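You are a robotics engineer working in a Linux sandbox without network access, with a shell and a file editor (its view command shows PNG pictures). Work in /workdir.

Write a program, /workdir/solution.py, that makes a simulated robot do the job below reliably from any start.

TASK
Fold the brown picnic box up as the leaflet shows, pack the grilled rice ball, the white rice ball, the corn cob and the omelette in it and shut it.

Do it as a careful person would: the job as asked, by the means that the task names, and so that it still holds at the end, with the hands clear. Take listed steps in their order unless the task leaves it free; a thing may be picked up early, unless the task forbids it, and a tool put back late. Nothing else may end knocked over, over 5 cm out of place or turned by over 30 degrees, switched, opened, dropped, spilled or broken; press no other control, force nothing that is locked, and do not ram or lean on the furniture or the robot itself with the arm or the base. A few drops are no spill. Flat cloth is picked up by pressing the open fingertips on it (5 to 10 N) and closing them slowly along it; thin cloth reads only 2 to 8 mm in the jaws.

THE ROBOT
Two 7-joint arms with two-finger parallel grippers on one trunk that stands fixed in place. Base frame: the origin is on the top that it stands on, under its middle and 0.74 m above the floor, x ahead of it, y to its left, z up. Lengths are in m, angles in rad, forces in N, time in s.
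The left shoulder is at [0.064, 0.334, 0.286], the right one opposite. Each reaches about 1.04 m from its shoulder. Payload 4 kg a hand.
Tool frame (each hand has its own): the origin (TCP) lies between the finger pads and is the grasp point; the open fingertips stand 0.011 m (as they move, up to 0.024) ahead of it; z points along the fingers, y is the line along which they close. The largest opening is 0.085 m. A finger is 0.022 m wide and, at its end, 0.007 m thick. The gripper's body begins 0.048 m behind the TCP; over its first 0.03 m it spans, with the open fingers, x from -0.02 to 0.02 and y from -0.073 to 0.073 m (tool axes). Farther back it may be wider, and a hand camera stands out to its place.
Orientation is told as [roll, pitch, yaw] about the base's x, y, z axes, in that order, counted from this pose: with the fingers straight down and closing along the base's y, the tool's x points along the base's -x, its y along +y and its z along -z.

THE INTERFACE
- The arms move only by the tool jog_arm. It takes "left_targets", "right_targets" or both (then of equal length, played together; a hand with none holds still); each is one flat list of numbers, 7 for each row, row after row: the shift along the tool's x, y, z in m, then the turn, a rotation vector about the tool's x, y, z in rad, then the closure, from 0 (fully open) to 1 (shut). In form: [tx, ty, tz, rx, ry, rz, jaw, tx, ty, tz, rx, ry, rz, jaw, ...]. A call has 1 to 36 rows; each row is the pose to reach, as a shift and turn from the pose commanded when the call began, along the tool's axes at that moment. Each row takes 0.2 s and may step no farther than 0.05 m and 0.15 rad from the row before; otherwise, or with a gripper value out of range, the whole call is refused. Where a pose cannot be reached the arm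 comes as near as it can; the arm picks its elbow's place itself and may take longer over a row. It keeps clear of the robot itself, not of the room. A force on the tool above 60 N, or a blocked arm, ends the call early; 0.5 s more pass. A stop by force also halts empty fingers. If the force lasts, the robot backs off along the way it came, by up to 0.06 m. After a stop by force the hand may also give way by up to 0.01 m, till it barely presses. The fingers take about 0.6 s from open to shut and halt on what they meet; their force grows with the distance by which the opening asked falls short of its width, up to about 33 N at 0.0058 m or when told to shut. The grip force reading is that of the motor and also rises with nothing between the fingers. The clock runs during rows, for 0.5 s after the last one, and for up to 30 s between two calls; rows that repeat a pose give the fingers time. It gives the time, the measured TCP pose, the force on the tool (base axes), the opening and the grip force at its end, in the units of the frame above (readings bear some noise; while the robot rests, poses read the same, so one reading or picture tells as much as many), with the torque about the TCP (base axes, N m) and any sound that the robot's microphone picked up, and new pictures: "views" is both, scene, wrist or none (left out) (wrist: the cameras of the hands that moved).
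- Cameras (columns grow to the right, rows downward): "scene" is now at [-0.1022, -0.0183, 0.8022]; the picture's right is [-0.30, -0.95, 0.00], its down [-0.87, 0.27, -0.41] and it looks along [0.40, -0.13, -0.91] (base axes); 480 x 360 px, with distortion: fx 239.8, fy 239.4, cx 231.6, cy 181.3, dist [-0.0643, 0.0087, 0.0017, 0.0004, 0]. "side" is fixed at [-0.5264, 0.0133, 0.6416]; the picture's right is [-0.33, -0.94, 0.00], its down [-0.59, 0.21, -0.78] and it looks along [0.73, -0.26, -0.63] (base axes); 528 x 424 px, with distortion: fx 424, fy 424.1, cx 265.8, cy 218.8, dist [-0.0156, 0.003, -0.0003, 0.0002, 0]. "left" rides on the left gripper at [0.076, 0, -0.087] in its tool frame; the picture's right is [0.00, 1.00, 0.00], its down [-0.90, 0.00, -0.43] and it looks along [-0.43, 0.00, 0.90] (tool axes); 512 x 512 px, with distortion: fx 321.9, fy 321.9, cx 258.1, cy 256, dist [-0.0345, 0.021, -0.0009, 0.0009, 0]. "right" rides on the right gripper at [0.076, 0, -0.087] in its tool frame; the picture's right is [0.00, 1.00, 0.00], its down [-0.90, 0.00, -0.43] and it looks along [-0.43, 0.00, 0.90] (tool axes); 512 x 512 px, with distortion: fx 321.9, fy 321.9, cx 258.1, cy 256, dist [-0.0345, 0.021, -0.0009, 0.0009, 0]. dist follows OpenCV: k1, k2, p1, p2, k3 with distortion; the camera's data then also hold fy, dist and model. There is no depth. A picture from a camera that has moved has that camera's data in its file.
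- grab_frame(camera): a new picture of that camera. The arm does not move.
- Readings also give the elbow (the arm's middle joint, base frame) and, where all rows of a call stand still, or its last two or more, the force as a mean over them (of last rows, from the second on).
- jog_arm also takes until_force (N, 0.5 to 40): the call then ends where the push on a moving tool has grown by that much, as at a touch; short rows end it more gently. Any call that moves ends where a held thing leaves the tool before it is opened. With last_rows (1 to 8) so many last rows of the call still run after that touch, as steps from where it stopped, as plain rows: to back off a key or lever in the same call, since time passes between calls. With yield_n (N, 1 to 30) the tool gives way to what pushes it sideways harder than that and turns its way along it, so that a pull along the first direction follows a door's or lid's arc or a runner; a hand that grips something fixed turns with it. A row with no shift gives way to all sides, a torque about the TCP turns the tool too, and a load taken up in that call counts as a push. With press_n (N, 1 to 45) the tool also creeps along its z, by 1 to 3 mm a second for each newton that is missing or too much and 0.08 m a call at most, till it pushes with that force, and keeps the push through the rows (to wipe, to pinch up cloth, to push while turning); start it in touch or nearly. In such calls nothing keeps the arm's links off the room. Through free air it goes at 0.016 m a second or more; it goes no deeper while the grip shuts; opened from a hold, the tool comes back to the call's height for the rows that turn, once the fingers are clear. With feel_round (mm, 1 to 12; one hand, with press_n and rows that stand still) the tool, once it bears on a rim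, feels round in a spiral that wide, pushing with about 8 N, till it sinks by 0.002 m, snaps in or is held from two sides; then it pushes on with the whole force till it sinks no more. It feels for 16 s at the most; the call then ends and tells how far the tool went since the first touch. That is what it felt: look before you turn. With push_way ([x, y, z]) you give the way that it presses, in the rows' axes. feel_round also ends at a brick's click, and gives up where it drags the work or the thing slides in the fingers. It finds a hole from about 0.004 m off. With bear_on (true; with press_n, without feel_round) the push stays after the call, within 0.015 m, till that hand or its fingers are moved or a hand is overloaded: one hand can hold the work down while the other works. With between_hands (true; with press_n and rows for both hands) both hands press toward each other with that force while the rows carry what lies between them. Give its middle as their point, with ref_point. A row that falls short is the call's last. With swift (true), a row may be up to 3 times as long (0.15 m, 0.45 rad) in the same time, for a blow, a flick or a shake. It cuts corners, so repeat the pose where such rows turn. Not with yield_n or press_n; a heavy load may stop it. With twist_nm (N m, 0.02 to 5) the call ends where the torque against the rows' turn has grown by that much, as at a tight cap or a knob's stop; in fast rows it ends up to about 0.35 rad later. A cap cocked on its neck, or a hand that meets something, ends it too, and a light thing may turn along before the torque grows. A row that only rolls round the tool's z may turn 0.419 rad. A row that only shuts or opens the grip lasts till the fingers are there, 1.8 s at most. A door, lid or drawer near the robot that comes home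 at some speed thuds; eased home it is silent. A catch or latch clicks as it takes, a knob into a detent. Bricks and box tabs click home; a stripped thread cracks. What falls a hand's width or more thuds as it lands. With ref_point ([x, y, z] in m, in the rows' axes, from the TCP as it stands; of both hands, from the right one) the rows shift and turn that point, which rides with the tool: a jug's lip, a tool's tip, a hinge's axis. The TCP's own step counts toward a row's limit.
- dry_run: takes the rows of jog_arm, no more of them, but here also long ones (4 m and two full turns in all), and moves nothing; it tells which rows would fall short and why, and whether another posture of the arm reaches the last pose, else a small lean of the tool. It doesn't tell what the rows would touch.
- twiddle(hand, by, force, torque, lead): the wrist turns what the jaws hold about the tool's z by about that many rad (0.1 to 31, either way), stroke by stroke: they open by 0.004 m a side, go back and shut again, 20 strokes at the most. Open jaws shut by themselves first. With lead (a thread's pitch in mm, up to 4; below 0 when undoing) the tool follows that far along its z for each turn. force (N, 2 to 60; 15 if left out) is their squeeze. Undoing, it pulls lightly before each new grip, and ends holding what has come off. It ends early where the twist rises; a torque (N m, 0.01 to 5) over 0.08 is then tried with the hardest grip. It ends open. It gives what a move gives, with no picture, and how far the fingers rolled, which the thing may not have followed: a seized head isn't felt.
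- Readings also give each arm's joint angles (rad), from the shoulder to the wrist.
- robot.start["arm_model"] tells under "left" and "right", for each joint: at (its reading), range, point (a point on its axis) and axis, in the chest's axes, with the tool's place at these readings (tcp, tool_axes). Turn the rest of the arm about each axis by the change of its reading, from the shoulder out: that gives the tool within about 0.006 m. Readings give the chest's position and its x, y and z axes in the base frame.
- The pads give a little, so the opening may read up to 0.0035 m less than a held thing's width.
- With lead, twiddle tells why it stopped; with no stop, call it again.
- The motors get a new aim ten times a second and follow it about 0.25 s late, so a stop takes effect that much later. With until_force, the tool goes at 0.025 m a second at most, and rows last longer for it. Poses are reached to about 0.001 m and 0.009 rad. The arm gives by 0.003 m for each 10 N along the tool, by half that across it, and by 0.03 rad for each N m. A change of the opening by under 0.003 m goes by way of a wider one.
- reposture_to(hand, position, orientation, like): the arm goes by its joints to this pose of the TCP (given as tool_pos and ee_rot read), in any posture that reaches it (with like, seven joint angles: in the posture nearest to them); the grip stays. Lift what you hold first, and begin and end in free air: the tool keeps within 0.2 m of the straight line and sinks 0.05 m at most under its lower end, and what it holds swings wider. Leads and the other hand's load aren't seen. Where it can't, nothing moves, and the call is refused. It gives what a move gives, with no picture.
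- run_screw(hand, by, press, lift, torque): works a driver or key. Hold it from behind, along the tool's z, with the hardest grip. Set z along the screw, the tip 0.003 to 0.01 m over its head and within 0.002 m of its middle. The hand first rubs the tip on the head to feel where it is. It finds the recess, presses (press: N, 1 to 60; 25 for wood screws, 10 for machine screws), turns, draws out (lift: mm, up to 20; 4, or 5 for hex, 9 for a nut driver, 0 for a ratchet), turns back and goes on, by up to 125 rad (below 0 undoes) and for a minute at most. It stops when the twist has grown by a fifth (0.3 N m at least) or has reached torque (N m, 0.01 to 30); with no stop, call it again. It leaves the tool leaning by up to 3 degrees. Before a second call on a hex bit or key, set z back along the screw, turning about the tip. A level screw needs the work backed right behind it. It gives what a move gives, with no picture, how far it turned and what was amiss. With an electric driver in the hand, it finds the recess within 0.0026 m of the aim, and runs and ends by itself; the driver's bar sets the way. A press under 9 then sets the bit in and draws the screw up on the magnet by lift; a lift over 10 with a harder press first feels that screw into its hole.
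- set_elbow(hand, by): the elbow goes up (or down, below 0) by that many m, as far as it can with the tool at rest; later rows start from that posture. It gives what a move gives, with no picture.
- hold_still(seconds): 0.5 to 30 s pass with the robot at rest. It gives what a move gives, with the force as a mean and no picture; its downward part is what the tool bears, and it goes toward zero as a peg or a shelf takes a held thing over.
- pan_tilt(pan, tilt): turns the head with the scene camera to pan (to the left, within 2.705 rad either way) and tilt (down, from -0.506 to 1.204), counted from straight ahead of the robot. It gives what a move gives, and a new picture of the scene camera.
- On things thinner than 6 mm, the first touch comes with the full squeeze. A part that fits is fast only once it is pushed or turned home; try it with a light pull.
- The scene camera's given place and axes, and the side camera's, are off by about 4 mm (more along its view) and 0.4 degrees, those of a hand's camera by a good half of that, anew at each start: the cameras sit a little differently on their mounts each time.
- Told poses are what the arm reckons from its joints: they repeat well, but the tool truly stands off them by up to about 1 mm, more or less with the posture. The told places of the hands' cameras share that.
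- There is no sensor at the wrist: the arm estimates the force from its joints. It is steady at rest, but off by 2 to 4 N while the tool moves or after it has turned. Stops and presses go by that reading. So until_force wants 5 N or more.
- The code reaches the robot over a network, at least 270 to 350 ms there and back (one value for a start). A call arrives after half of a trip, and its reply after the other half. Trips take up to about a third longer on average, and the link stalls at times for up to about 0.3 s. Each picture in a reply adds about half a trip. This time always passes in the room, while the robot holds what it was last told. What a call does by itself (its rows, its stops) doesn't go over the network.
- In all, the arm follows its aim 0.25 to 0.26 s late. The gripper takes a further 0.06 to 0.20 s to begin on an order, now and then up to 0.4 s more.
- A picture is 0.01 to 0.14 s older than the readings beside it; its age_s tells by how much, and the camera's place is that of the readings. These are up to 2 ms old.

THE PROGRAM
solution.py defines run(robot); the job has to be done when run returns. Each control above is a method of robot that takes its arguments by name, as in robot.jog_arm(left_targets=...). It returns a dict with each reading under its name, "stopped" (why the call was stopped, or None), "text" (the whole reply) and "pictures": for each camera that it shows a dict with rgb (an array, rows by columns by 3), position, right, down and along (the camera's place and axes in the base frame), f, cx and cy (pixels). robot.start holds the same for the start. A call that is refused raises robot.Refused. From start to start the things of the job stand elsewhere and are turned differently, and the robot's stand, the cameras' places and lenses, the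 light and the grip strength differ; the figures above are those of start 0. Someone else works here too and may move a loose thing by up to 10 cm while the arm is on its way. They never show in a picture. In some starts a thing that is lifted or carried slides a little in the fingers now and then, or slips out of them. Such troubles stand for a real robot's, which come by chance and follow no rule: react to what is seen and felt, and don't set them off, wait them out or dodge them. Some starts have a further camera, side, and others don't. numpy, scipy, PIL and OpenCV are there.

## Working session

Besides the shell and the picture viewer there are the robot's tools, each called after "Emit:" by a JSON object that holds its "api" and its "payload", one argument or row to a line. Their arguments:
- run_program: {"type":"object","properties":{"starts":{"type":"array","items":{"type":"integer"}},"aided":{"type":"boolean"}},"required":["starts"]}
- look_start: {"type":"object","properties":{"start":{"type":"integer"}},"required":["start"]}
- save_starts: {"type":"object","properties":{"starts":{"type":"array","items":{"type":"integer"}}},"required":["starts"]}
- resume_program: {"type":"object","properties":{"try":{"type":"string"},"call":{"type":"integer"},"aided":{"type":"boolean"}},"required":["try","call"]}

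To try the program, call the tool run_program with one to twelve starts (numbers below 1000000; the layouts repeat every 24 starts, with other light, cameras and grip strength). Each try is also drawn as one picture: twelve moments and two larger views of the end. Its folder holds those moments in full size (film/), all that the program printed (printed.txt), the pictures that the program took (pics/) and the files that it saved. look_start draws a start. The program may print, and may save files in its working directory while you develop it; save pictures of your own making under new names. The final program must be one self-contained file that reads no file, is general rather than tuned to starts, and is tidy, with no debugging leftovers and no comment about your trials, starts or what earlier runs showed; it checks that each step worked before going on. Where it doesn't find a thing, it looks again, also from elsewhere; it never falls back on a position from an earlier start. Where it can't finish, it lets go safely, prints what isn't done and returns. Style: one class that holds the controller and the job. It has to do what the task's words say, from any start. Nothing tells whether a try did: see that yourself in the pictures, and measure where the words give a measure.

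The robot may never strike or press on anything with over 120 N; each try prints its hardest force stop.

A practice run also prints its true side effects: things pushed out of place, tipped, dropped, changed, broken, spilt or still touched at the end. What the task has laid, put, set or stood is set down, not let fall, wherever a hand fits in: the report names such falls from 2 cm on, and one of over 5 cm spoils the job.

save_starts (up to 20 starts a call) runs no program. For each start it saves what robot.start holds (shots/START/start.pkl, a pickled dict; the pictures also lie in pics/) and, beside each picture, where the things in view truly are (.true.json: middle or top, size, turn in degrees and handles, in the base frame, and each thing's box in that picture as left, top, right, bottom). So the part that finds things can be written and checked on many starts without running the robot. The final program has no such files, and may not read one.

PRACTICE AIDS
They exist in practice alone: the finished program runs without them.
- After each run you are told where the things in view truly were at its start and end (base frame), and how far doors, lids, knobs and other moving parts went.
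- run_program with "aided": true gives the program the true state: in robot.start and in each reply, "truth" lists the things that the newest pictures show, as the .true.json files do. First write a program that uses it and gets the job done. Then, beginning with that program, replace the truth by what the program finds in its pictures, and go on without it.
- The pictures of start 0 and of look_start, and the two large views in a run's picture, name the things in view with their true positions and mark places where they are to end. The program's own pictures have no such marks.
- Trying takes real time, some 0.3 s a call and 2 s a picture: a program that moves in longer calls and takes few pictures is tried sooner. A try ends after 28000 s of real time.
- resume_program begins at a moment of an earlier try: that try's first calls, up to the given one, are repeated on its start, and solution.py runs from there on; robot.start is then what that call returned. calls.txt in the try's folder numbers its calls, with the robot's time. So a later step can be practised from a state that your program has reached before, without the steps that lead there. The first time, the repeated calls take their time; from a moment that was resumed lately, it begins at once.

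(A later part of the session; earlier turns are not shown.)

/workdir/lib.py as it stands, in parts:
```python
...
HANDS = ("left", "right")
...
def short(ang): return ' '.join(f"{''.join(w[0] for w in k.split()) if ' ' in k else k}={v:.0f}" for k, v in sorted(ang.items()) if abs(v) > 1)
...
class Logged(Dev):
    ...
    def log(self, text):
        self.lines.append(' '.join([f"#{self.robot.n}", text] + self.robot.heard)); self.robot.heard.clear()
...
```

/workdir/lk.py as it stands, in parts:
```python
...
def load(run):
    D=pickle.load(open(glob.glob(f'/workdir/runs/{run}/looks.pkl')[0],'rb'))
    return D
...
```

Emit:
{"api": "run_program", "payload": {
  "starts": [28,56,35,16,17,42,19,20,21,70,23,31],
  "aided": true
}}

```text
start 28: the program ran to its end; ended at 1268 s after 459 calls; force stops 0; side effects: none; picture: runs/065_start28/film.png
truly, at the start (base frame, m): brown picnic box middle [0.281, -0.35, 0.002], turned 35.0 degrees; grilled rice ball middle [0.601, -0.513, 0.025], turned 152.0 degrees; brown picnic box inside top [0.28, -0.349, 0.003], turned 35.0 degrees; white rice ball middle [0.462, -0.597, 0.025], turned 114.0 degrees; corn cob middle [0.534, -0.552, 0.026], turned 122.0 degrees; omelette middle [0.397, -0.639, 0.023], turned 128.0 degrees; leaflet middle [0.502, -0.132, 0.133], turned -42.0 degrees; brown picnic box right lid wing middle [0.237, -0.109, 0.002], turned to 0.0 degrees (shut 90.0, open 0.0); brown picnic box right back ear middle [0.309, -0.195, 0.002], turned to 0.0 degrees (shut 90.0, open 0.0); pale serving board middle [0.501, -0.573, 0.006], turned 122.0 degrees; brown picnic box inner wall middle [0.378, -0.489, 0.002], turned to -0.0 degrees (shut 90.0, open 0.0); brown picnic box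 wall top middle [0.362, -0.466, 0.002], turned to -0.0 degrees (shut 90.0, open 0.0); brown picnic box front wall middle [0.345, -0.442, 0.002], turned to -0.0 degrees (shut 90.0, open 0.0); brown picnic box right front ear middle [0.437, -0.379, 0.002], turned to -0.0 degrees (shut 90.0, open 0.0); brown picnic box right side middle [0.373, -0.286, 0.002], turned to 0.0 degrees (shut 90.0, open 0.0); brown picnic box lid middle [0.156, -0.17, 0.002], turned to 0.0 degrees (shut 90.0, open 0.0)
truly, at the end (base frame, m): brown picnic box middle [0.336, -0.342, 0.002], turned 121.0 degrees; grilled rice ball middle [0.378, -0.359, 0.016], turned 93.0 degrees; brown picnic box inside top [0.334, -0.343, 0.003], turned 121.0 degrees; white rice ball middle [0.281, -0.33, 0.016], turned 91.0 degrees; corn cob middle [0.323, -0.394, 0.017], turned 32.0 degrees; omelette middle [0.343, -0.293, 0.014], turned 151.0 degrees
truly, parts that move: brown picnic box right lid wing turns from 90 (shut) to 0 (open) degrees: 0 at the start, 0 to 172 on the way, 102.6 at the end; brown picnic box right back ear turns from 90 (shut) to 0 (open) degrees: 0 at the start, -75.3 to 96.7 on the way, 89.5 at the end; brown picnic box inner wall turns from 90 (shut) to 0 (open) degrees: -0 at the start, -0 to 110.1 on the way, 88.4 at the end; brown picnic box wall top turns from 90 (shut) to 0 (open) degrees: -0 at the start, -0.8 to 99 on the way, 90.8 at the end; brown picnic box front wall turns from 90 (shut) to 0 (open) degrees: -0 at the start, -0.1 to 90.5 on the way, 89.4 at the end; brown picnic box right front ear turns from 90 (shut) to 0 (open) degrees: -0 at the start, -78.4 to 90.9 on the way, 89.6 at the end; brown picnic box right side turns from 90 (shut) to 0 (open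) degrees: 0 at the start, 0 to 160.9 on the way, 90.3 at the end; brown picnic box lid turns from 90 (shut) to 0 (open) degrees: 0 at the start, -0.3 to 92 on the way, 92 at the end
#459 END real 1947

start 56: the program ran to its end; ended at 1383 s after 509 calls; force stops 0; side effects: none; picture: runs/065_start56/film.png
truly, at the start (base frame, m): brown picnic box middle [0.183, -0.192, 0.002], turned 51.0 degrees; grilled rice ball middle [0.577, -0.166, 0.025], turned 179.0 degrees; brown picnic box inside top [0.182, -0.19, 0.003], turned 51.0 degrees; white rice ball middle [0.491, -0.303, 0.025], turned 141.0 degrees; corn cob middle [0.536, -0.231, 0.026], turned 149.0 degrees; omelette middle [0.452, -0.369, 0.023], turned 155.0 degrees; leaflet middle [0.321, 0.088, 0.133], turned -54.0 degrees; brown picnic box right side middle [0.254, -0.105, 0.002], turned to 0.0 degrees (shut 90.0, open 0.0); brown picnic box right front ear middle [0.341, -0.176, 0.002], turned to -0.0 degrees (shut 90.0, open 0.0); lid middle [0.778, -0.509, 0.341], turned -155.0 degrees; purple wipes tub middle [0.778, -0.509, 0.286], turned -155.0 degrees; brown picnic box right back ear middle [0.167, -0.034, 0.002], turned to 0.0 degrees (shut 90.0, open 0.0); brown picnic box front wall middle [0.27, -0.263, 0.002], turned to -0.0 degrees (shut 90.0, open 0.0); brown picnic box wall top middle [0.292, -0.281, 0.002], turned to -0.0 degrees (shut 90.0, open 0.0); pale serving board middle [0.515, -0.264, 0.006], turned 149.0 degrees; brown picnic box inner wall middle [0.314, -0.299, 0.002], turned to -0.0 degrees (shut 90.0, open 0.0)
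truly, at the end (base frame, m): brown picnic box middle [0.307, -0.245, 0.002], turned 67.0 degrees; grilled rice ball middle [0.354, -0.226, 0.016], turned -171.0 degrees; brown picnic box inside top [0.305, -0.244, 0.003], turned 67.0 degrees; white rice ball middle [0.321, -0.295, 0.016], turned 125.0 degrees; corn cob middle [0.256, -0.266, 0.017], turned 98.0 degrees; omelette middle [0.288, -0.196, 0.014], turned 127.0 degrees
truly, parts that move: brown picnic box right side turns from 90 (shut) to 0 (open) degrees: 0 at the start, 0 to 161.3 on the way, 90 at the end; brown picnic box right front ear turns from 90 (shut) to 0 (open) degrees: -0 at the start, -78.9 to 114.7 on the way, 89.6 at the end; brown picnic box right back ear turns from 90 (shut) to 0 (open) degrees: 0 at the start, -78.9 to 93.6 on the way, 89.5 at the end; brown picnic box front wall turns from 90 (shut) to 0 (open) degrees: -0 at the start, -0.3 to 90.5 on the way, 89.5 at the end; brown picnic box wall top turns from 90 (shut) to 0 (open) degrees: -0 at the start, -0.8 to 98.5 on the way, 86.8 at the end; brown picnic box inner wall turns from 90 (shut) to 0 (open) degrees: -0 at the start, -0 to 108.6 on the way, 92.3 at the end; brown picnic box back wall turns from 90 (shut) to 0 (open) degrees: -0 at the start, -1.2 to 90.5 on the way, 87.5 at the end; brown picnic box left back ear turns from 90 (shut) to 0 (open) degrees: 0 at the start, -78.9 to 94.4 on the way, 89.5 at the end
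#509 END real 2448

start 35: the program ran to its end; ended at 1526 s after 589 calls; force stops 0; side effects: none; picture: runs/065_start35/film.png
truly, at the start (base frame, m): brown picnic box middle [0.149, 0.112, 0.002], turned 1.0 degrees; grilled rice ball middle [0.156, -0.191, 0.025], turned -44.0 degrees; brown picnic box inside top [0.149, 0.114, 0.003], turned 1.0 degrees; white rice ball middle [0.313, -0.15, 0.025], turned -82.0 degrees; corn cob middle [0.231, -0.173, 0.026], turned -74.0 degrees; omelette middle [0.387, -0.129, 0.023], turned -68.0 degrees; leaflet middle [0.411, 0.271, 0.133], turned -81.0 degrees; purple wipes tub middle [0.34, -0.56, 0.286], turned 160.0 degrees; lid middle [0.34, -0.56, 0.341], turned 160.0 degrees; brown picnic box right side middle [0.262, 0.114, 0.002], turned to 0.0 degrees (shut 90.0, open 0.0); brown picnic box right back ear middle [0.26, 0.226, 0.002], turned to 0.0 degrees (shut 90.0, open 0.0); brown picnic box right front ear middle [0.263, 0.002, 0.002], turned to -0.0 degrees (shut 90.0, open 0.0); pale serving board middle [0.269, -0.162, 0.006], turned -74.0 degrees; brown picnic box right lid wing middle [0.247, 0.336, 0.002], turned to 0.0 degrees (shut 90.0, open 0.0); brown picnic box back wall middle [0.148, 0.224, 0.002], turned to -0.0 degrees (shut 90.0, open 0.0); brown picnic box front wall middle [0.151, 0.0, 0.002], turned to -0.0 degrees (shut 90.0, open 0.0)
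truly, at the end (base frame, m): brown picnic box middle [0.197, 0.087, 0.002], turned 66.0 degrees; grilled rice ball middle [0.182, 0.137, 0.016], turned -114.0 degrees; brown picnic box inside top [0.195, 0.088, 0.003], turned 66.0 degrees; white rice ball middle [0.216, 0.038, 0.016], turned -115.0 degrees; corn cob middle [0.149, 0.07, 0.017], turned -83.0 degrees; omelette middle [0.242, 0.11, 0.014], turned -55.0 degrees; lid middle [0.34, -0.56, 0.341], turned 160.0 degrees; purple wipes tub middle [0.34, -0.56, 0.286], turned 160.0 degrees; leaflet middle [0.411, 0.271, 0.133], turned -81.0 degrees
truly, parts that move: brown picnic box right side turns from 90 (shut) to 0 (open) degrees: 0 at the start, 0 to 161.4 on the way, 90.2 at the end; brown picnic box right back ear turns from 90 (shut) to 0 (open) degrees: 0 at the start, -78.9 to 90 on the way, 89.5 at the end; brown picnic box right front ear turns from 90 (shut) to 0 (open) degrees: -0 at the start, -78.9 to 95.4 on the way, 89.6 at the end; brown picnic box right lid wing turns from 90 (shut) to 0 (open) degrees: 0 at the start, 0 to 172 on the way, 102.7 at the end; brown picnic box back wall turns from 90 (shut) to 0 (open) degrees: -0 at the start, -0.6 to 90.5 on the way, 87.5 at the end; brown picnic box front wall turns from 90 (shut) to 0 (open) degrees: -0 at the start, -0.1 to 90.5 on the way, 89.4 at the end; brown picnic box wall top turns from 90 (shut) to 0 (open) degrees: -0 at the start, -0.6 to 98.5 on the way, 88.5 at the end; brown picnic box inner wall turns from 90 (shut) to 0 (open) degrees: -0 at the start, -0 to 109.2 on the way, 90.7 at the end
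#589 END real 2276

start 16: the program ran to its end; ended at 1994 s after 709 calls; force stops 0; side effects: none; picture: runs/065_start16/film.png
truly, at the start (base frame, m): brown picnic box middle [0.19, 0.123, 0.002], turned 6.0 degrees; grilled rice ball middle [0.192, -0.219, 0.025], turned -26.0 degrees; brown picnic box inside top [0.19, 0.125, 0.003], turned 6.0 degrees; white rice ball middle [0.327, -0.129, 0.025], turned -64.0 degrees; corn cob middle [0.257, -0.177, 0.026], turned -56.0 degrees; omelette middle [0.39, -0.085, 0.023], turned -50.0 degrees; leaflet middle [0.445, 0.254, 0.133], turned -92.0 degrees; lid middle [0.34, -0.56, 0.341], turned 160.0 degrees; purple wipes tub middle [0.34, -0.56, 0.286], turned 160.0 degrees; brown picnic box right front ear middle [0.313, 0.023, 0.002], turned to -0.0 degrees (shut 90.0, open 0.0); brown picnic box right side middle [0.301, 0.135, 0.002], turned to 0.0 degrees (shut 90.0, open 0.0); brown picnic box right back ear middle [0.29, 0.246, 0.002], turned to 0.0 degrees (shut 90.0, open 0.0); brown picnic box front wall middle [0.202, 0.012, 0.002], turned to -0.0 degrees (shut 90.0, open 0.0); brown picnic box wall top middle [0.205, -0.017, 0.002], turned to -0.0 degrees (shut 90.0, open 0.0); brown picnic box inner wall middle [0.208, -0.045, 0.002], turned to -0.0 degrees (shut 90.0, open 0.0); pale serving board middle [0.289, -0.155, 0.006], turned -56.0 degrees
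truly, at the end (base frame, m): brown picnic box middle [0.159, 0.136, 0.002], turned -18.0 degrees; grilled rice ball middle [0.204, 0.165, 0.016], turned 42.0 degrees; brown picnic box inside top [0.159, 0.138, 0.003], turned -18.0 degrees; white rice ball middle [0.115, 0.123, 0.016], turned -17.0 degrees; corn cob middle [0.187, 0.093, 0.017], turned -15.0 degrees; omelette middle [0.135, 0.185, 0.014], turned -47.0 degrees; lid middle [0.34, -0.56, 0.341], turned 160.0 degrees; purple wipes tub middle [0.34, -0.56, 0.286], turned 160.0 degrees
truly, parts that move: brown picnic box right front ear turns from 90 (shut) to 0 (open) degrees: -0 at the start, -77.8 to 92.5 on the way, 89.6 at the end; brown picnic box right side turns from 90 (shut) to 0 (open) degrees: 0 at the start, 0 to 160.7 on the way, 89.8 at the end; brown picnic box right back ear turns from 90 (shut) to 0 (open) degrees: 0 at the start, -77.8 to 89.4 on the way, 89.4 at the end; brown picnic box front wall turns from 90 (shut) to 0 (open) degrees: -0 at the start, -0.1 to 90.4 on the way, 89.4 at the end; brown picnic box wall top turns from 90 (shut) to 0 (open) degrees: -0 at the start, -0.5 to 98.2 on the way, 89.6 at the end; brown picnic box inner wall turns from 90 (shut) to 0 (open) degrees: -0 at the start, -0 to 108.9 on the way, 89.6 at the end; brown picnic box back wall turns from 90 (shut) to 0 (open) degrees: -0 at the start, -0.9 to 90.5 on the way, 87.5 at the end; brown picnic box left side turns from 90 (shut) to 0 (open) degrees: 0 at the start, 0 to 160.5 on the way, 90 at the end
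Trying again: the left hand was stopped (stopped in row 21 (left hand): the held thing left the tool; the commanded pose is now the measured one).
Trying again: the left hand was stopped (stopped in row 19 (left hand): the held thing left the tool; the commanded pose is now the measured one).
#709 END real 2802

start 17: the program ran to its end; ended at 1439 s after 529 calls; force stops 0; side effects: none; picture: runs/065_start17/film.png
truly, at the start (base frame, m): brown picnic box middle [0.054, -0.159, 0.002], turned 0.0 degrees; grilled rice ball middle [0.29, -0.599, 0.025], turned 19.0 degrees; brown picnic box inside top [0.054, -0.157, 0.003], turned 0.0 degrees; white rice ball middle [0.325, -0.44, 0.025], turned -19.0 degrees; corn cob middle [0.308, -0.524, 0.026], turned -11.0 degrees; omelette middle [0.34, -0.365, 0.023], turned -5.0 degrees; leaflet middle [0.463, -0.071, 0.133], turned -96.0 degrees; lid middle [0.34, -0.86, 0.341], turned 160.0 degrees; purple wipes tub middle [0.34, -0.86, 0.286], turned 160.0 degrees; pale serving board middle [0.315, -0.485, 0.006], turned -11.0 degrees
truly, at the end (base frame, m): brown picnic box middle [0.178, 0.022, 0.002], turned -7.0 degrees; grilled rice ball middle [0.208, -0.014, 0.016], turned 55.0 degrees; brown picnic box inside top [0.179, 0.023, 0.003], turned -7.0 degrees; white rice ball middle [0.225, 0.052, 0.016], turned -158.0 degrees; corn cob middle [0.139, -0.003, 0.017], turned 17.0 degrees; omelette middle [0.145, 0.066, 0.014], turned -38.0 degrees; lid middle [0.34, -0.86, 0.341], turned 160.0 degrees; wooden tissue box middle [0.755, 0.561, 0.409], turned 95.0 degrees; tissue pack middle [0.755, 0.561, 0.401], turned 95.0 degrees; tissue box lid middle [0.755, 0.561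, 0.438], turned 95.0 degrees; purple wipes tub middle [0.34, -0.86, 0.286], turned 160.0 degrees
truly, parts that move: brown picnic box right side turns from 90 (shut) to 0 (open) degrees: 0 at the start, 0 to 160.4 on the way, 89.9 at the end; brown picnic box right back ear turns from 90 (shut) to 0 (open) degrees: 0 at the start, -76.8 to 91.6 on the way, 89.5 at the end; brown picnic box right front ear turns from 90 (shut) to 0 (open) degrees: -0 at the start, -76.9 to 92.4 on the way, 89.6 at the end; brown picnic box right lid wing turns from 90 (shut) to 0 (open) degrees: 0 at the start, 0 to 172 on the way, 102.4 at the end; brown picnic box back wall turns from 90 (shut) to 0 (open) degrees: -0 at the start, -1.3 to 90.5 on the way, 87.5 at the end; brown picnic box front wall turns from 90 (shut) to 0 (open) degrees: -0 at the start, -0.3 to 90.5 on the way, 89.5 at the end; brown picnic box wall top turns from 90 (shut) to 0 (open) degrees: -0 at the start, -0.8 to 98.9 on the way, 87.2 at the end; brown picnic box inner wall turns from 90 (shut) to 0 (open) degrees: -0 at the start, -0 to 108.6 on the way, 92 at the end
Trying again: the corn cob is not where it was.
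#529 END real 2195

start 42: the program ran to its end; ended at 1157 s after 417 calls; force stops 0; side effects: none; picture: runs/065_start42/film.png
truly, at the start (base frame, m): brown picnic box middle [0.29, -0.365, 0.002], turned 47.0 degrees; grilled rice ball middle [0.578, -0.338, 0.025], turned -138.0 degrees; brown picnic box inside top [0.288, -0.364, 0.003], turned 47.0 degrees; white rice ball middle [0.61, -0.497, 0.025], turned -176.0 degrees; corn cob middle [0.592, -0.414, 0.026], turned -168.0 degrees; omelette middle [0.626, -0.572, 0.023], turned -162.0 degrees; brown picnic box inner wall middle [0.413, -0.481, 0.002], turned to -0.0 degrees (shut 90.0, open 0.0); leaflet middle [0.413, -0.004, 0.133], turned -32.0 degrees; brown picnic box wall top middle [0.393, -0.462, 0.002], turned to -0.0 degrees (shut 90.0, open 0.0); brown picnic box front wall middle [0.372, -0.442, 0.002], turned to -0.0 degrees (shut 90.0, open 0.0); pale serving board middle [0.601, -0.452, 0.006], turned -168.0 degrees; brown picnic box right front ear middle [0.448, -0.36, 0.002], turned to -0.0 degrees (shut 90.0, open 0.0); brown picnic box left front ear middle [0.295, -0.524, 0.002], turned to -0.0 degrees (shut 90.0, open 0.0); brown picnic box right side middle [0.366, -0.283, 0.002], turned to 0.0 degrees (shut 90.0, open 0.0); brown picnic box left side middle [0.213, -0.447, 0.002], turned to 0.0 degrees (shut 90.0, open 0.0); brown picnic box right back ear middle [0.285, -0.207, 0.002], turned to 0.0 degrees (shut 90.0, open 0.0)
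truly, at the end (base frame, m): brown picnic box middle [0.386, -0.478, 0.002], turned 125.0 degrees; grilled rice ball middle [0.337, -0.469, 0.016], turned -115.0 degrees; brown picnic box inside top [0.385, -0.479, 0.003], turned 125.0 degrees; white rice ball middle [0.374, -0.533, 0.016], turned 155.0 degrees; corn cob middle [0.391, -0.427, 0.017], turned -176.0 degrees; omelette middle [0.434, -0.49, 0.014], turned -175.0 degrees
truly, parts that move: brown picnic box inner wall turns from 90 (shut) to 0 (open) degrees: -0 at the start, -0 to 108.8 on the way, 86.9 at the end; brown picnic box wall top turns from 90 (shut) to 0 (open) degrees: -0 at the start, -0 to 98.1 on the way, 92.3 at the end; brown picnic box front wall turns from 90 (shut) to 0 (open) degrees: -0 at the start, -0.1 to 90.4 on the way, 89.5 at the end; brown picnic box right front ear turns from 90 (shut) to 0 (open) degrees: -0 at the start, -78.9 to 103.7 on the way, 89.6 at the end; brown picnic box left front ear turns from 90 (shut) to 0 (open) degrees: -0 at the start, -72.9 to 90.6 on the way, 89.6 at the end; brown picnic box right side turns from 90 (shut) to 0 (open) degrees: 0 at the start, 0 to 161.8 on the way, 90.7 at the end; brown picnic box left side turns from 90 (shut) to 0 (open) degrees: 0 at the start, 0 to 160.3 on the way, 89.6 at the end; brown picnic box right back ear turns from 90 (shut) to 0 (open) degrees: 0 at the start, -78.9 to 101.8 on the way, 89.5 at the end
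#417 END real 1804

start 19: the program ran to its end; ended at 1281 s after 463 calls; force stops 0; side effects: none; picture: runs/065_start19/film.png
truly, at the start (base frame, m): brown picnic box middle [0.216, -0.261, 0.002], turned 53.0 degrees; grilled rice ball middle [0.406, -0.591, 0.025], turned 1.0 degrees; brown picnic box inside top [0.214, -0.26, 0.003], turned 53.0 degrees; white rice ball middle [0.487, -0.45, 0.025], turned -37.0 degrees; corn cob middle [0.445, -0.524, 0.026], turned -29.0 degrees; omelette middle [0.523, -0.382, 0.023], turned -23.0 degrees; leaflet middle [0.403, -0.057, 0.133], turned -42.0 degrees; pale serving board middle [0.464, -0.49, 0.006], turned -29.0 degrees; brown picnic box inner wall middle [0.351, -0.363, 0.002], turned to -0.0 degrees (shut 90.0, open 0.0); purple wipes tub middle [0.849, -0.58, 0.286], turned -155.0 degrees; lid middle [0.849, -0.58, 0.341], turned -155.0 degrees; brown picnic box right side middle [0.283, -0.171, 0.002], turned to 0.0 degrees (shut 90.0, open 0.0); brown picnic box wall top middle [0.329, -0.346, 0.002], turned to -0.0 degrees (shut 90.0, open 0.0); brown picnic box right back ear middle [0.194, -0.104, 0.002], turned to 0.0 degrees (shut 90.0, open 0.0); brown picnic box left front ear middle [0.238, -0.418, 0.002], turned to -0.0 degrees (shut 90.0, open 0.0); brown picnic box right front ear middle [0.373, -0.239, 0.002], turned to -0.0 degrees (shut 90.0, open 0.0)
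truly, at the end (base frame, m): brown picnic box middle [0.36, -0.336, 0.002], turned 62.0 degrees; grilled rice ball middle [0.345, -0.28, 0.016], turned 0.0 degrees; brown picnic box inside top [0.359, -0.335, 0.003], turned 62.0 degrees; white rice ball middle [0.408, -0.313, 0.016], turned -3.0 degrees; corn cob middle [0.311, -0.35, 0.017], turned -28.0 degrees; omelette middle [0.372, -0.384, 0.014], turned 2.0 degrees
truly, parts that move: brown picnic box inner wall turns from 90 (shut) to 0 (open) degrees: -0 at the start, -0 to 108.4 on the way, 86.8 at the end; brown picnic box right side turns from 90 (shut) to 0 (open) degrees: 0 at the start, 0 to 161.3 on the way, 90 at the end; brown picnic box wall top turns from 90 (shut) to 0 (open) degrees: -0 at the start, -0.7 to 97.7 on the way, 92.4 at the end; brown picnic box right back ear turns from 90 (shut) to 0 (open) degrees: 0 at the start, -78.9 to 90.5 on the way, 89.5 at the end; brown picnic box left front ear turns from 90 (shut) to 0 (open) degrees: -0 at the start, -77.1 to 102 on the way, 89.6 at the end; brown picnic box right front ear turns from 90 (shut) to 0 (open) degrees: -0 at the start, -78.9 to 92.7 on the way, 89.6 at the end; brown picnic box right lid wing turns from 90 (shut) to 0 (open) degrees: 0 at the start, 0 to 172 on the way, 102.4 at the end; brown picnic box back wall turns from 90 (shut) to 0 (open) degrees: -0 at the start, -1.8 to 90.5 on the way, 87.5 at the end
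#463 END real 1970

start 20: the program ran to its end; ended at 1326 s after 499 calls; force stops 0; side effects: none; picture: runs/065_start20/film.png
truly, at the start (base frame, m): brown picnic box middle [0.227, -0.24, 0.002], turned 36.0 degrees; grilled rice ball middle [0.324, -0.493, 0.025], turned -29.0 degrees; brown picnic box inside top [0.226, -0.238, 0.003], turned 36.0 degrees; white rice ball middle [0.465, -0.413, 0.025], turned -67.0 degrees; corn cob middle [0.391, -0.456, 0.026], turned -59.0 degrees; omelette middle [0.531, -0.373, 0.023], turned -53.0 degrees; leaflet middle [0.336, 0.038, 0.133], turned -57.0 degrees; brown picnic box right back ear middle [0.252, -0.084, 0.002], turned to 0.0 degrees (shut 90.0, open 0.0); brown picnic box right side middle [0.318, -0.174, 0.002], turned to 0.0 degrees (shut 90.0, open 0.0); brown picnic box right lid wing middle [0.18, 0.0, 0.002], turned to 0.0 degrees (shut 90.0, open 0.0); pale serving board middle [0.425, -0.436, 0.006], turned -59.0 degrees; brown picnic box right front ear middle [0.383, -0.266, 0.002], turned to -0.0 degrees (shut 90.0, open 0.0); brown picnic box back wall middle [0.161, -0.149, 0.002], turned to -0.0 degrees (shut 90.0, open 0.0); brown picnic box lid middle [0.099, -0.062, 0.002], turned to 0.0 degrees (shut 90.0, open 0.0); brown picnic box inner wall middle [0.325, -0.378, 0.002], turned to -0.0 degrees (shut 90.0, open 0.0); brown picnic box wall top middle [0.309, -0.355, 0.002], turned to -0.0 degrees (shut 90.0, open 0.0)
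truly, at the end (base frame, m): brown picnic box middle [0.281, -0.273, 0.002], turned 58.0 degrees; brown picnic box inside top [0.279, -0.272, 0.003], turned 58.0 degrees; white rice ball middle [0.334, -0.256, 0.016], turned -62.0 degrees; corn cob middle [0.29, -0.323, 0.017], turned -62.0 degrees; omelette middle [0.229, -0.286, 0.014], turned -2.0 degrees
truly, parts that move: brown picnic box right back ear turns from 90 (shut) to 0 (open) degrees: 0 at the start, -12.3 to 96.2 on the way, 89.4 at the end; brown picnic box right side turns from 90 (shut) to 0 (open) degrees: 0 at the start, 0 to 145.8 on the way, 89.5 at the end; brown picnic box right lid wing turns from 90 (shut) to 0 (open) degrees: 0 at the start, 0 to 172 on the way, 102.4 at the end; brown picnic box right front ear turns from 90 (shut) to 0 (open) degrees: -0 at the start, -20.2 to 93.4 on the way, 89.6 at the end; brown picnic box back wall turns from 90 (shut) to 0 (open) degrees: -0 at the start, -1.4 to 90.5 on the way, 87.5 at the end; brown picnic box lid turns from 90 (shut) to 0 (open) degrees: 0 at the start, -0.5 to 91.9 on the way, 91.9 at the end; brown picnic box inner wall turns from 90 (shut) to 0 (open) degrees: -0 at the start, -0 to 103.5 on the way, 88 at the end; brown picnic box wall top turns from 90 (shut) to 0 (open) degrees: -0 at the start, -0.6 to 98 on the way, 91.2 at the end
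Trying again: the left side has not stayed folded.
#499 END real 2268

start 21: the program ran to its end; ended at 1417 s after 520 calls; force stops 0; side effects: none; picture: runs/065_start21/film.png
truly, at the start (base frame, m): brown picnic box middle [0.241, -0.371, 0.002], turned 46.0 degrees; grilled rice ball middle [0.382, -0.581, 0.025], turned -15.0 degrees; brown picnic box inside top [0.24, -0.37, 0.003], turned 46.0 degrees; white rice ball middle [0.499, -0.469, 0.025], turned -53.0 degrees; corn cob middle [0.438, -0.528, 0.026], turned -45.0 degrees; omelette middle [0.553, -0.414, 0.023], turned -39.0 degrees; leaflet middle [0.388, -0.025, 0.133], turned -47.0 degrees; pale serving board middle [0.466, -0.501, 0.006], turned -45.0 degrees; brown picnic box inner wall middle [0.363, -0.489, 0.002], turned to -0.0 degrees (shut 90.0, open 0.0); brown picnic box wall top middle [0.343, -0.47, 0.002], turned to -0.0 degrees (shut 90.0, open 0.0); brown picnic box front wall middle [0.322, -0.449, 0.002], turned to -0.0 degrees (shut 90.0, open 0.0); brown picnic box left front ear middle [0.244, -0.53, 0.002], turned to -0.0 degrees (shut 90.0, open 0.0); brown picnic box right front ear middle [0.4, -0.369, 0.002], turned to -0.0 degrees (shut 90.0, open 0.0); brown picnic box left side middle [0.163, -0.451, 0.002], turned to 0.0 degrees (shut 90.0, open 0.0); brown picnic box right side middle [0.32, -0.291, 0.002], turned to 0.0 degrees (shut 90.0, open 0.0)
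truly, at the end (base frame, m): brown picnic box middle [0.348, -0.351, 0.002], turned 125.0 degrees; grilled rice ball middle [0.298, -0.338, 0.016], turned -26.0 degrees; brown picnic box inside top [0.346, -0.352, 0.003], turned 125.0 degrees; white rice ball middle [0.4, -0.36, 0.016], turned -56.0 degrees; corn cob middle [0.353, -0.301, 0.017], turned -59.0 degrees; omelette middle [0.339, -0.405, 0.014], turned -85.0 degrees
truly, parts that move: brown picnic box inner wall turns from 90 (shut) to 0 (open) degrees: -0 at the start, -0 to 107.9 on the way, 90.6 at the end; brown picnic box wall top turns from 90 (shut) to 0 (open) degrees: -0 at the start, -0.4 to 97.9 on the way, 88.6 at the end; brown picnic box front wall turns from 90 (shut) to 0 (open) degrees: -0 at the start, -0.1 to 90.5 on the way, 89.4 at the end; brown picnic box left front ear turns from 90 (shut) to 0 (open) degrees: -0 at the start, -26.4 to 90.7 on the way, 89.6 at the end; brown picnic box right front ear turns from 90 (shut) to 0 (open) degrees: -0 at the start, -78.2 to 93 on the way, 89.6 at the end; brown picnic box left side turns from 90 (shut) to 0 (open) degrees: 0 at the start, 0 to 147.4 on the way, 89.4 at the end; brown picnic box right side turns from 90 (shut) to 0 (open) degrees: 0 at the start, 0 to 160.8 on the way, 89.9 at the end; brown picnic box right back ear turns from 90 (shut) to 0 (open) degrees: 0 at the start, -78.1 to 93.6 on the way, 89.5 at the end
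Trying again: the inner wall is caught across the fingers.
Trying again: the corn cob is not where it was.
#520 END real 2262

start 70: the program ran to its end; ended at 1395 s after 515 calls; force stops 0; side effects: none; picture: runs/065_start70/film.png
truly, at the start (base frame, m): brown picnic box middle [0.191, -0.254, 0.002], turned 46.0 degrees; grilled rice ball middle [0.297, -0.505, 0.025], turned -17.0 degrees; brown picnic box inside top [0.19, -0.253, 0.003], turned 46.0 degrees; white rice ball middle [0.417, -0.395, 0.025], turned -55.0 degrees; corn cob middle [0.355, -0.453, 0.026], turned -47.0 degrees; omelette middle [0.472, -0.342, 0.023], turned -41.0 degrees; pale serving board middle [0.383, -0.427, 0.006], turned -47.0 degrees; leaflet middle [0.284, 0.047, 0.133], turned -47.0 degrees; brown picnic box inner wall middle [0.313, -0.372, 0.002], turned to -0.0 degrees (shut 90.0, open 0.0); brown picnic box wall top middle [0.292, -0.353, 0.002], turned to -0.0 degrees (shut 90.0, open 0.0); brown picnic box front wall middle [0.272, -0.332, 0.002], turned to -0.0 degrees (shut 90.0, open 0.0); brown picnic box left front ear middle [0.194, -0.413, 0.002], turned to -0.0 degrees (shut 90.0, open 0.0); brown picnic box right side middle [0.269, -0.174, 0.002], turned to 0.0 degrees (shut 90.0, open 0.0); brown picnic box right back ear middle [0.189, -0.096, 0.002], turned to 0.0 degrees (shut 90.0, open 0.0); brown picnic box right front ear middle [0.35, -0.252, 0.002], turned to -0.0 degrees (shut 90.0, open 0.0); purple wipes tub middle [0.849, -0.58, 0.286], turned -155.0 degrees
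truly, at the end (base frame, m): brown picnic box middle [0.293, -0.277, 0.002], turned 58.0 degrees; grilled rice ball middle [0.281, -0.221, 0.016], turned -1.0 degrees; brown picnic box inside top [0.291, -0.276, 0.003], turned 58.0 degrees; white rice ball middle [0.344, -0.259, 0.016], turned -61.0 degrees; corn cob middle [0.239, -0.29, 0.017], turned -32.0 degrees; omelette middle [0.3, -0.326, 0.014], turned -2.0 degrees
truly, parts that move: brown picnic box inner wall turns from 90 (shut) to 0 (open) degrees: -0 at the start, -0 to 108.8 on the way, 86.7 at the end; brown picnic box wall top turns from 90 (shut) to 0 (open) degrees: -0 at the start, -0.6 to 98.1 on the way, 92.5 at the end; brown picnic box front wall turns from 90 (shut) to 0 (open) degrees: -0 at the start, -0.1 to 90.5 on the way, 89.5 at the end; brown picnic box left front ear turns from 90 (shut) to 0 (open) degrees: -0 at the start, -77 to 90.7 on the way, 89.6 at the end; brown picnic box right side turns from 90 (shut) to 0 (open) degrees: 0 at the start, 0 to 161.2 on the way, 90.6 at the end; brown picnic box right back ear turns from 90 (shut) to 0 (open) degrees: 0 at the start, -78.9 to 90 on the way, 89.5 at the end; brown picnic box right front ear turns from 90 (shut) to 0 (open) degrees: -0 at the start, -78.9 to 91.2 on the way, 89.6 at the end; brown picnic box right lid wing turns from 90 (shut) to 0 (open) degrees: 0 at the start, 0 to 172 on the way, 102.5 at the end
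Trying again: the box cannot be made out.
#515 END real 2257

start 23: the program ran to its end; ended at 1220 s after 453 calls; force stops 0; side effects: none; picture: runs/065_start23/film.png
truly, at the start (base frame, m): brown picnic box middle [0.22, -0.26, 0.002], turned 52.0 degrees; grilled rice ball middle [0.361, -0.562, 0.025], turned -22.0 degrees; brown picnic box inside top [0.219, -0.259, 0.003], turned 52.0 degrees; white rice ball middle [0.49, -0.463, 0.025], turned -60.0 degrees; corn cob middle [0.423, -0.516, 0.026], turned -52.0 degrees; omelette middle [0.55, -0.415, 0.023], turned -46.0 degrees; pale serving board middle [0.453, -0.491, 0.006], turned -52.0 degrees; brown picnic box left front ear middle [0.24, -0.417, 0.002], turned to -0.0 degrees (shut 90.0, open 0.0); brown picnic box inner wall middle [0.354, -0.364, 0.002], turned to -0.0 degrees (shut 90.0, open 0.0); brown picnic box wall top middle [0.331, -0.346, 0.002], turned to -0.0 degrees (shut 90.0, open 0.0); brown picnic box front wall middle [0.309, -0.329, 0.002], turned to -0.0 degrees (shut 90.0, open 0.0); leaflet middle [0.346, 0.075, 0.133], turned -44.0 degrees; brown picnic box left side middle [0.151, -0.349, 0.002], turned to 0.0 degrees (shut 90.0, open 0.0); brown picnic box right front ear middle [0.377, -0.24, 0.002], turned to -0.0 degrees (shut 90.0, open 0.0); brown picnic box right side middle [0.289, -0.171, 0.002], turned to 0.0 degrees (shut 90.0, open 0.0); brown picnic box left back ear middle [0.063, -0.28, 0.002], turned to 0.0 degrees (shut 90.0, open 0.0)
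truly, at the end (base frame, m): brown picnic box middle [0.389, -0.301, 0.002], turned 69.0 degrees; grilled rice ball middle [0.404, -0.344, 0.016], turned 10.0 degrees; brown picnic box inside top [0.388, -0.301, 0.003], turned 69.0 degrees; white rice ball middle [0.438, -0.274, 0.016], turned -50.0 degrees; corn cob middle [0.34, -0.321, 0.017], turned -51.0 degrees; omelette middle [0.368, -0.253, 0.014], turned -81.0 degrees
truly, parts that move: brown picnic box left front ear turns from 90 (shut) to 0 (open) degrees: -0 at the start, -74 to 92.3 on the way, 89.6 at the end; brown picnic box inner wall turns from 90 (shut) to 0 (open) degrees: -0 at the start, -0 to 109.1 on the way, 89.6 at the end; brown picnic box wall top turns from 90 (shut) to 0 (open) degrees: -0 at the start, -0.7 to 98.4 on the way, 89.6 at the end; brown picnic box front wall turns from 90 (shut) to 0 (open) degrees: -0 at the start, -0.1 to 90.4 on the way, 89.4 at the end; brown picnic box left side turns from 90 (shut) to 0 (open) degrees: 0 at the start, 0 to 160.3 on the way, 90.9 at the end; brown picnic box right front ear turns from 90 (shut) to 0 (open) degrees: -0 at the start, -78.9 to 94.6 on the way, 89.6 at the end; brown picnic box right side turns from 90 (shut) to 0 (open) degrees: 0 at the start, 0 to 161.5 on the way, 90 at the end; brown picnic box left back ear turns from 90 (shut) to 0 (open) degrees: 0 at the start, -76.6 to 94.5 on the way, 89.5 at the end
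Trying again: the right hand was stopped (stopped in row 8 (right hand): the held thing left the tool; the commanded pose is now the measured one).
#453 END real 1882

start 31: the program ran to its end; ended at 2422 s after 874 calls; force stops 0; side effects: none; picture: runs/065_start31/film.png
truly, at the start (base frame, m): brown picnic box middle [0.021, 0.165, 0.002], turned -2.0 degrees; grilled rice ball middle [0.301, -0.321, 0.025], turned 39.0 degrees; brown picnic box inside top [0.021, 0.166, 0.003], turned -2.0 degrees; white rice ball middle [0.277, -0.16, 0.025], turned 1.0 degrees; corn cob middle [0.29, -0.244, 0.026], turned 9.0 degrees; omelette middle [0.264, -0.085, 0.023], turned 15.0 degrees; purple wipes tub middle [0.34, -0.56, 0.286], turned 160.0 degrees; lid middle [0.34, -0.56, 0.341], turned 160.0 degrees; pale serving board middle [0.284, -0.206, 0.006], turned 9.0 degrees; leaflet middle [0.392, 0.284, 0.133], turned -85.0 degrees
truly, at the end (base frame, m): brown picnic box middle [0.193, 0.654, 0.002], turned 101.0 degrees; grilled rice ball middle [0.213, 0.696, 0.016], turned 105.0 degrees; brown picnic box inside top [0.191, 0.653, 0.003], turned 101.0 degrees; white rice ball middle [0.147, 0.691, 0.016], turned 11.0 degrees; corn cob middle [0.23, 0.622, 0.017], turned -19.0 degrees; omelette middle [0.164, 0.609, 0.014], turned 41.0 degrees; lid middle [0.34, -0.56, 0.341], turned 160.0 degrees; purple wipes tub middle [0.34, -0.56, 0.286], turned 160.0 degrees
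truly, parts that move: brown picnic box right front ear turns from 90 (shut) to 0 (open) degrees: -0 at the start, -75.5 to 90.1 on the way, 89.6 at the end; brown picnic box inner wall turns from 90 (shut) to 0 (open) degrees: -0 at the start, -0 to 109.2 on the way, 92 at the end; brown picnic box wall top turns from 90 (shut) to 0 (open) degrees: -0 at the start, -0.4 to 98.5 on the way, 87.2 at the end; brown picnic box right side turns from 90 (shut) to 0 (open) degrees: 0 at the start, 0 to 160.7 on the way, 89.9 at the end; brown picnic box front wall turns from 90 (shut) to 0 (open) degrees: -0 at the start, -0.1 to 90.5 on the way, 89.4 at the end; brown picnic box right back ear turns from 90 (shut) to 0 (open) degrees: 0 at the start, -77.9 to 94.9 on the way, 89.2 at the end; brown picnic box left side turns from 90 (shut) to 0 (open) degrees: -0 at the start, -0 to 161.5 on the way, 91.3 at the end; brown picnic box back wall turns from 90 (shut) to 0 (open) degrees: -0 at the start, -0.6 to 90.5 on the way, 87.6 at the end
Trying again: the right hand could not press down.
Trying again: the front has not stayed folded.
Trying again: the left wing has not stayed folded.
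#874 END real 3743
```

```bash
cd /workdir; cp -r src src_065; cat > fin.py <<'E'
"""fin.py 065 : last known true state of each run, and troubles"""
import sys,glob,pickle
from lib import *
for r in sorted(glob.glob(f'runs/{sys.argv[1]}_*')):
    tr=pickle.load(open(r+'/trace.pkl','rb')); ang={}
    for t in tr:
        if 'true' in t: ang.update(t['true'][1])
    F=max(np.linalg.norm(t['out'][h+'_ft_force']) for t in tr if 'out' in t for h in HANDS if h+'_ft_force' in t['out'])
    L=open(r+'/log.txt').read()
    print(r[5:],short(ang),f'Fmax {F:.0f} shifts',L.count('SHIFT'),'click' in L)
E
python3 fin.py 065; grep -B3 -A1 TROUBLE runs/065*/log.txt | cut -c10-260
```

```text
065_start16 back=88 flap=88 front=89 inner=90 lbe=90 lfe=90 ls=90 lw=103 lid=92 ridge=90 rbe=89 rfe=90 rs=90 rw=103 Fmax 41 shifts 11 True
065_start17 back=87 flap=88 front=90 inner=92 lbe=90 lfe=90 ls=91 lw=103 lid=92 ridge=87 rbe=90 rfe=90 rs=90 rw=102 Fmax 38 shifts 6 True
065_start19 back=88 flap=88 front=90 inner=87 lbe=90 lfe=90 ls=91 lw=102 lid=92 ridge=92 rbe=90 rfe=90 rs=90 rw=102 Fmax 41 shifts 5 True
065_start20 back=88 flap=88 front=89 inner=88 lbe=89 lfe=90 ls=90 lw=103 lid=92 ridge=91 rbe=89 rfe=90 rs=90 rw=102 Fmax 39 shifts 5 True
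065_start21 back=88 flap=88 front=89 inner=91 lbe=89 lfe=90 ls=89 lw=103 lid=92 ridge=89 rbe=90 rfe=90 rs=90 rw=103 Fmax 39 shifts 6 True
065_start23 back=88 flap=87 front=89 inner=90 lbe=90 lfe=90 ls=91 lw=103 lid=93 ridge=90 rbe=90 rfe=90 rs=90 rw=102 Fmax 40 shifts 3 True
065_start28 back=88 flap=88 front=89 inner=88 lbe=90 lfe=90 ls=91 lw=103 lid=92 ridge=91 rbe=90 rfe=90 rs=90 rw=103 Fmax 38 shifts 5 True
065_start31 back=88 flap=87 front=89 inner=92 lbe=90 lfe=90 ls=91 lw=103 lid=92 ridge=87 rbe=89 rfe=90 rs=90 rw=103 Fmax 52 shifts 17 True
065_start35 back=88 flap=88 front=89 inner=91 lbe=90 lfe=90 ls=91 lw=103 lid=92 ridge=88 rbe=90 rfe=90 rs=90 rw=103 Fmax 40 shifts 9 True
065_start42 back=87 flap=86 front=90 inner=87 lbe=89 lfe=90 ls=90 lw=103 lid=93 ridge=92 rbe=90 rfe=90 rs=91 rw=103 Fmax 39 shifts 4 True
065_start56 back=87 flap=88 front=90 inner=92 lbe=90 lfe=90 ls=91 lw=102 lid=92 ridge=87 rbe=90 rfe=90 rs=90 rw=103 Fmax 40 shifts 7 True
065_start70 back=88 flap=88 front=90 inner=87 lbe=90 lfe=90 ls=91 lw=103 lid=92 ridge=92 rbe=90 rfe=90 rs=91 rw=102 Fmax 41 shifts 5 True
start16/log.txt-#487   r46 wrb ok m0.87 sh1.00 z12 err(-1,1,3.2) tilt 0
start16/log.txt-#489   r47 wrb ok m0.87 sh1.00 z12 err(-1,1,4.5) tilt 0
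start16/log.txt-#491   w49.2/45.9 g13
start16/log.txt:#494 TROUBLE the left hand was stopped (stopped in row 21 (left hand): the held thing left the tool; the commanded pose is now the measured one) 493:STOP  the held thing left the tool; the comma
start16/log.txt-#498 SURVEY

start16/log.txt-#573   r62 grb ok m0.99 sh1.00 z12 err(1,1,0.4) tilt 0
start16/log.txt-#575   r63 grb ok m1.00 sh1.00 z12 err(-0,-0,2.2) tilt 0
start16/log.txt-#577   w49.2/45.9 g10
start16/log.txt:#580 TROUBLE the left hand was stopped (stopped in row 19 (left hand): the held thing left the tool; the commanded pose is now the measured one) 579:STOP  the held thing left the tool; the comma
start16/log.txt-#584 SURVEY

start17/log.txt-#445 CC 1.0 r(202,-524)z(-0.1,-0.2)x(0.5,0.8)  at(178.9,23.1,-8.0) t2003
start17/log.txt-#452   r48 cc ok m0.84 sh0.97 z12 err(-1,-0,0.0) tilt 0
start17/log.txt-#454   r49 cc ok m0.79 sh1.00 z12 err(-2,-1,0.0) tilt 0
start17/log.txt:#454 TROUBLE the corn cob is not where it was
start17/log.txt-#458 CC 0.9 r(190,-496)z(-0.2,0.0)x(1.0,-0.1)  at(178.9,23.1,-8.0) t2021

start20/log.txt-#17 LS 1.6 r(-157,-65)z(-0.1,0.6)x(-1.0,0.0) l(55,-70)z(-0.3,0.2)x(0.0,1.0) at(226.9,-240.9,35.4) t613
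start20/log.txt-#32   r2 FIRM slr m0.79 s120 d1.2 moved(0,-0,-0.0) err(-0,-1,-0.2) 
start20/log.txt-#46   r3 loose slr m0.48 s45 d2.6 [71 m0.59 l54] [-7 m0.69 l53] [-9 m0.75 l19] / lslr m0.53 s157 d1.9 [69 m0.59 l90] [-6 m0.69 l67] [-9 m0.77 l49] moved(8,3,-1.0) err(-0,-1,-0.3) ls=69
start20/log.txt:#46 TROUBLE the left side has not stayed folded
start20/log.txt-#49 LS 1.7 r(-157,-65)z(-0.1,0.6)x(-1.0,0.0) l(55,-70)z(-0.2,-0.3)x(-0.0,1.0) at(232.1,-233.6,34.4) t774

start21/log.txt-#189   r19 loose slr m0.73 s228 d1.4 [50,142 m0.73 l55] moved(4,6,0.1) err(-0,0,0.1) front=50 inner=35 ridge=56
start21/log.txt-#189 FRONT 0.5 r(22,-99)z(-0.2,0.4)x(-1.0,-0.1) l(-40,115)z(-0.2,-0.3)x(0.7,-0.7) at(185.1,-198.1,49.2) t1001
start21/log.txt-#200   r20 FIRM slr m0.75 s195 d1.1 moved(-0,-0,-0.1) err(-0,0,0.0) 
start21/log.txt:#203 TROUBLE the inner wall is caught across the fingers
start21/log.txt-#208 SURVEY

start21/log.txt-#440   r46 omele ok m0.90 sh1.00 z3 err(-1,0,-0.1) tilt 0 in(-39.0,37.3,150.0)
start21/log.txt-#440 CC 0.5 r(-196,39)z(0.1,0.2)x(-0.6,-0.8)  at(304.1,-377.8,141.9) t2074
start21/log.txt-#444   r47 cc ok m0.89 sh1.00 z12 err(-0,-1,-0.0) tilt 0
start21/log.txt:#444 TROUBLE the corn cob is not where it was
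start21/log.txt-#448 GRB 0.4 r(-183,114)z(0.2,0.1)x(-0.9,-0.4)  at(304.1,-377.8,141.9) t2084

start23/log.txt-#320   r32 wrb ok m0.86 sh1.00 z12 err(-1,-2,-1.7) tilt 0
start23/log.txt-#322   r33 wrb ok m0.88 sh1.00 z12 err(-1,-2,2.0) tilt 0
start23/log.txt-#324   w48.7/45.9 g13
start23/log.txt:#327 TROUBLE the right hand was stopped (stopped in row 8 (right hand): the held thing left the tool; the commanded pose is now the measured one) 326:STOP  the held thing left the tool; the comma
start23/log.txt-#331 SURVEY

start31/log.txt-#296   r33 FIRM sl m0.73 s73 d1.2 moved(0,-0,-0.0) err(-0,1,0.3) 
start31/log.txt-#303   r34 FIRM sl m0.74 s105 d1.2 moved(0,-0,-0.1) err(1,0,0.3) 
start31/log.txt-#303 INNER 1.8 l(0,-214)z(-0.0,-0.1)x(-0.0,1.0) r(0,70)z(0.0,-0.7)x(0.0,0.7) at(24.9,672.9,160.0) t1734
start31/log.txt:#318 TROUBLE the right hand could not press down 318:STOP  the arm was blocked; the commanded pose
start31/log.txt-#324 SURVEY

start31/log.txt-#404 FRONT 0.5 l(-3,-99)z(-0.2,0.4)x(-1.0,-0.1) r(0,115)z(0.0,-0.5)x(0.7,-0.6) at(66.1,558.3,139.8) t2101
start31/log.txt-#417   r41 FIRM slr m0.71 s198 d1.0 moved(0,-0,0.1) err(0,-1,0.3) 
start31/log.txt-#443   r42 loose slr m0.72 s166 d1.8 [90,187 m0.67 l19] / lslr m0.73 s251 d1.7 [90,186 m0.66 l8] moved(-0,3,0.0) err(1,0,0.3) front=89 inner=91 ridge=88 421:STOP  the held thing left the tool; the comma 426:heard: click, click
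start31/log.txt:#443 TROUBLE the front has not stayed folded
start31/log.txt-#446 FRONT 0.6 l(-3,-99)z(-0.2,0.4)x(1.0,0.1) r(0,160)z(0.0,-0.3)x(0.7,-0.7) at(64.0,556.2,139.9) t2207

start31/log.txt-#569 LW 2.7 l(-144,205)z(-0.1,0.6)x(1.0,-0.0) r(35,205)z(0.4,-0.6)x(0.1,0.8) at(235.8,608.2,115.4) t2553
start31/log.txt-#593   r53 FIRM slr m0.64 s35 d1.3 moved(-0,-0,0.0) err(0,0,-0.2) 
start31/log.txt-#617   r54 loose slr m0.59 s95 d2.9 [71 m0.71 l22] / lslr m0.54 s152 d1.8 [70 m0.69 l58] moved(2,1,1.5) err(-0,0,-0.2) lw=71
start31/log.txt:#617 TROUBLE the left wing has not stayed folded
start31/log.txt-#620 SHIFT 9 to (66.5,693.8,172.9) t2707

start70/log.txt-#33   r3 loose sl m0.79 s101 d2.5 moved(11,-25,-1.9) err(-1,0,-0.1) 
start70/log.txt-#40   r4 FIRM sl m0.81 s50 d1.4 moved(0,-0,-0.0) err(-1,-0,-0.1) 
start70/log.txt-#55   r5 loose sl m0.31 s-20 d5.1 / lsl m0.31 s-38 d6.5 / llsl m0.34 s-37 d5.6 / lllsl m0.39 s18 d4.4 moved(0,0,0.0) err(-11,155,1.9) 
start70/log.txt:#55 TROUBLE the box cannot be made out
start70/log.txt-#58 SURVEY
```

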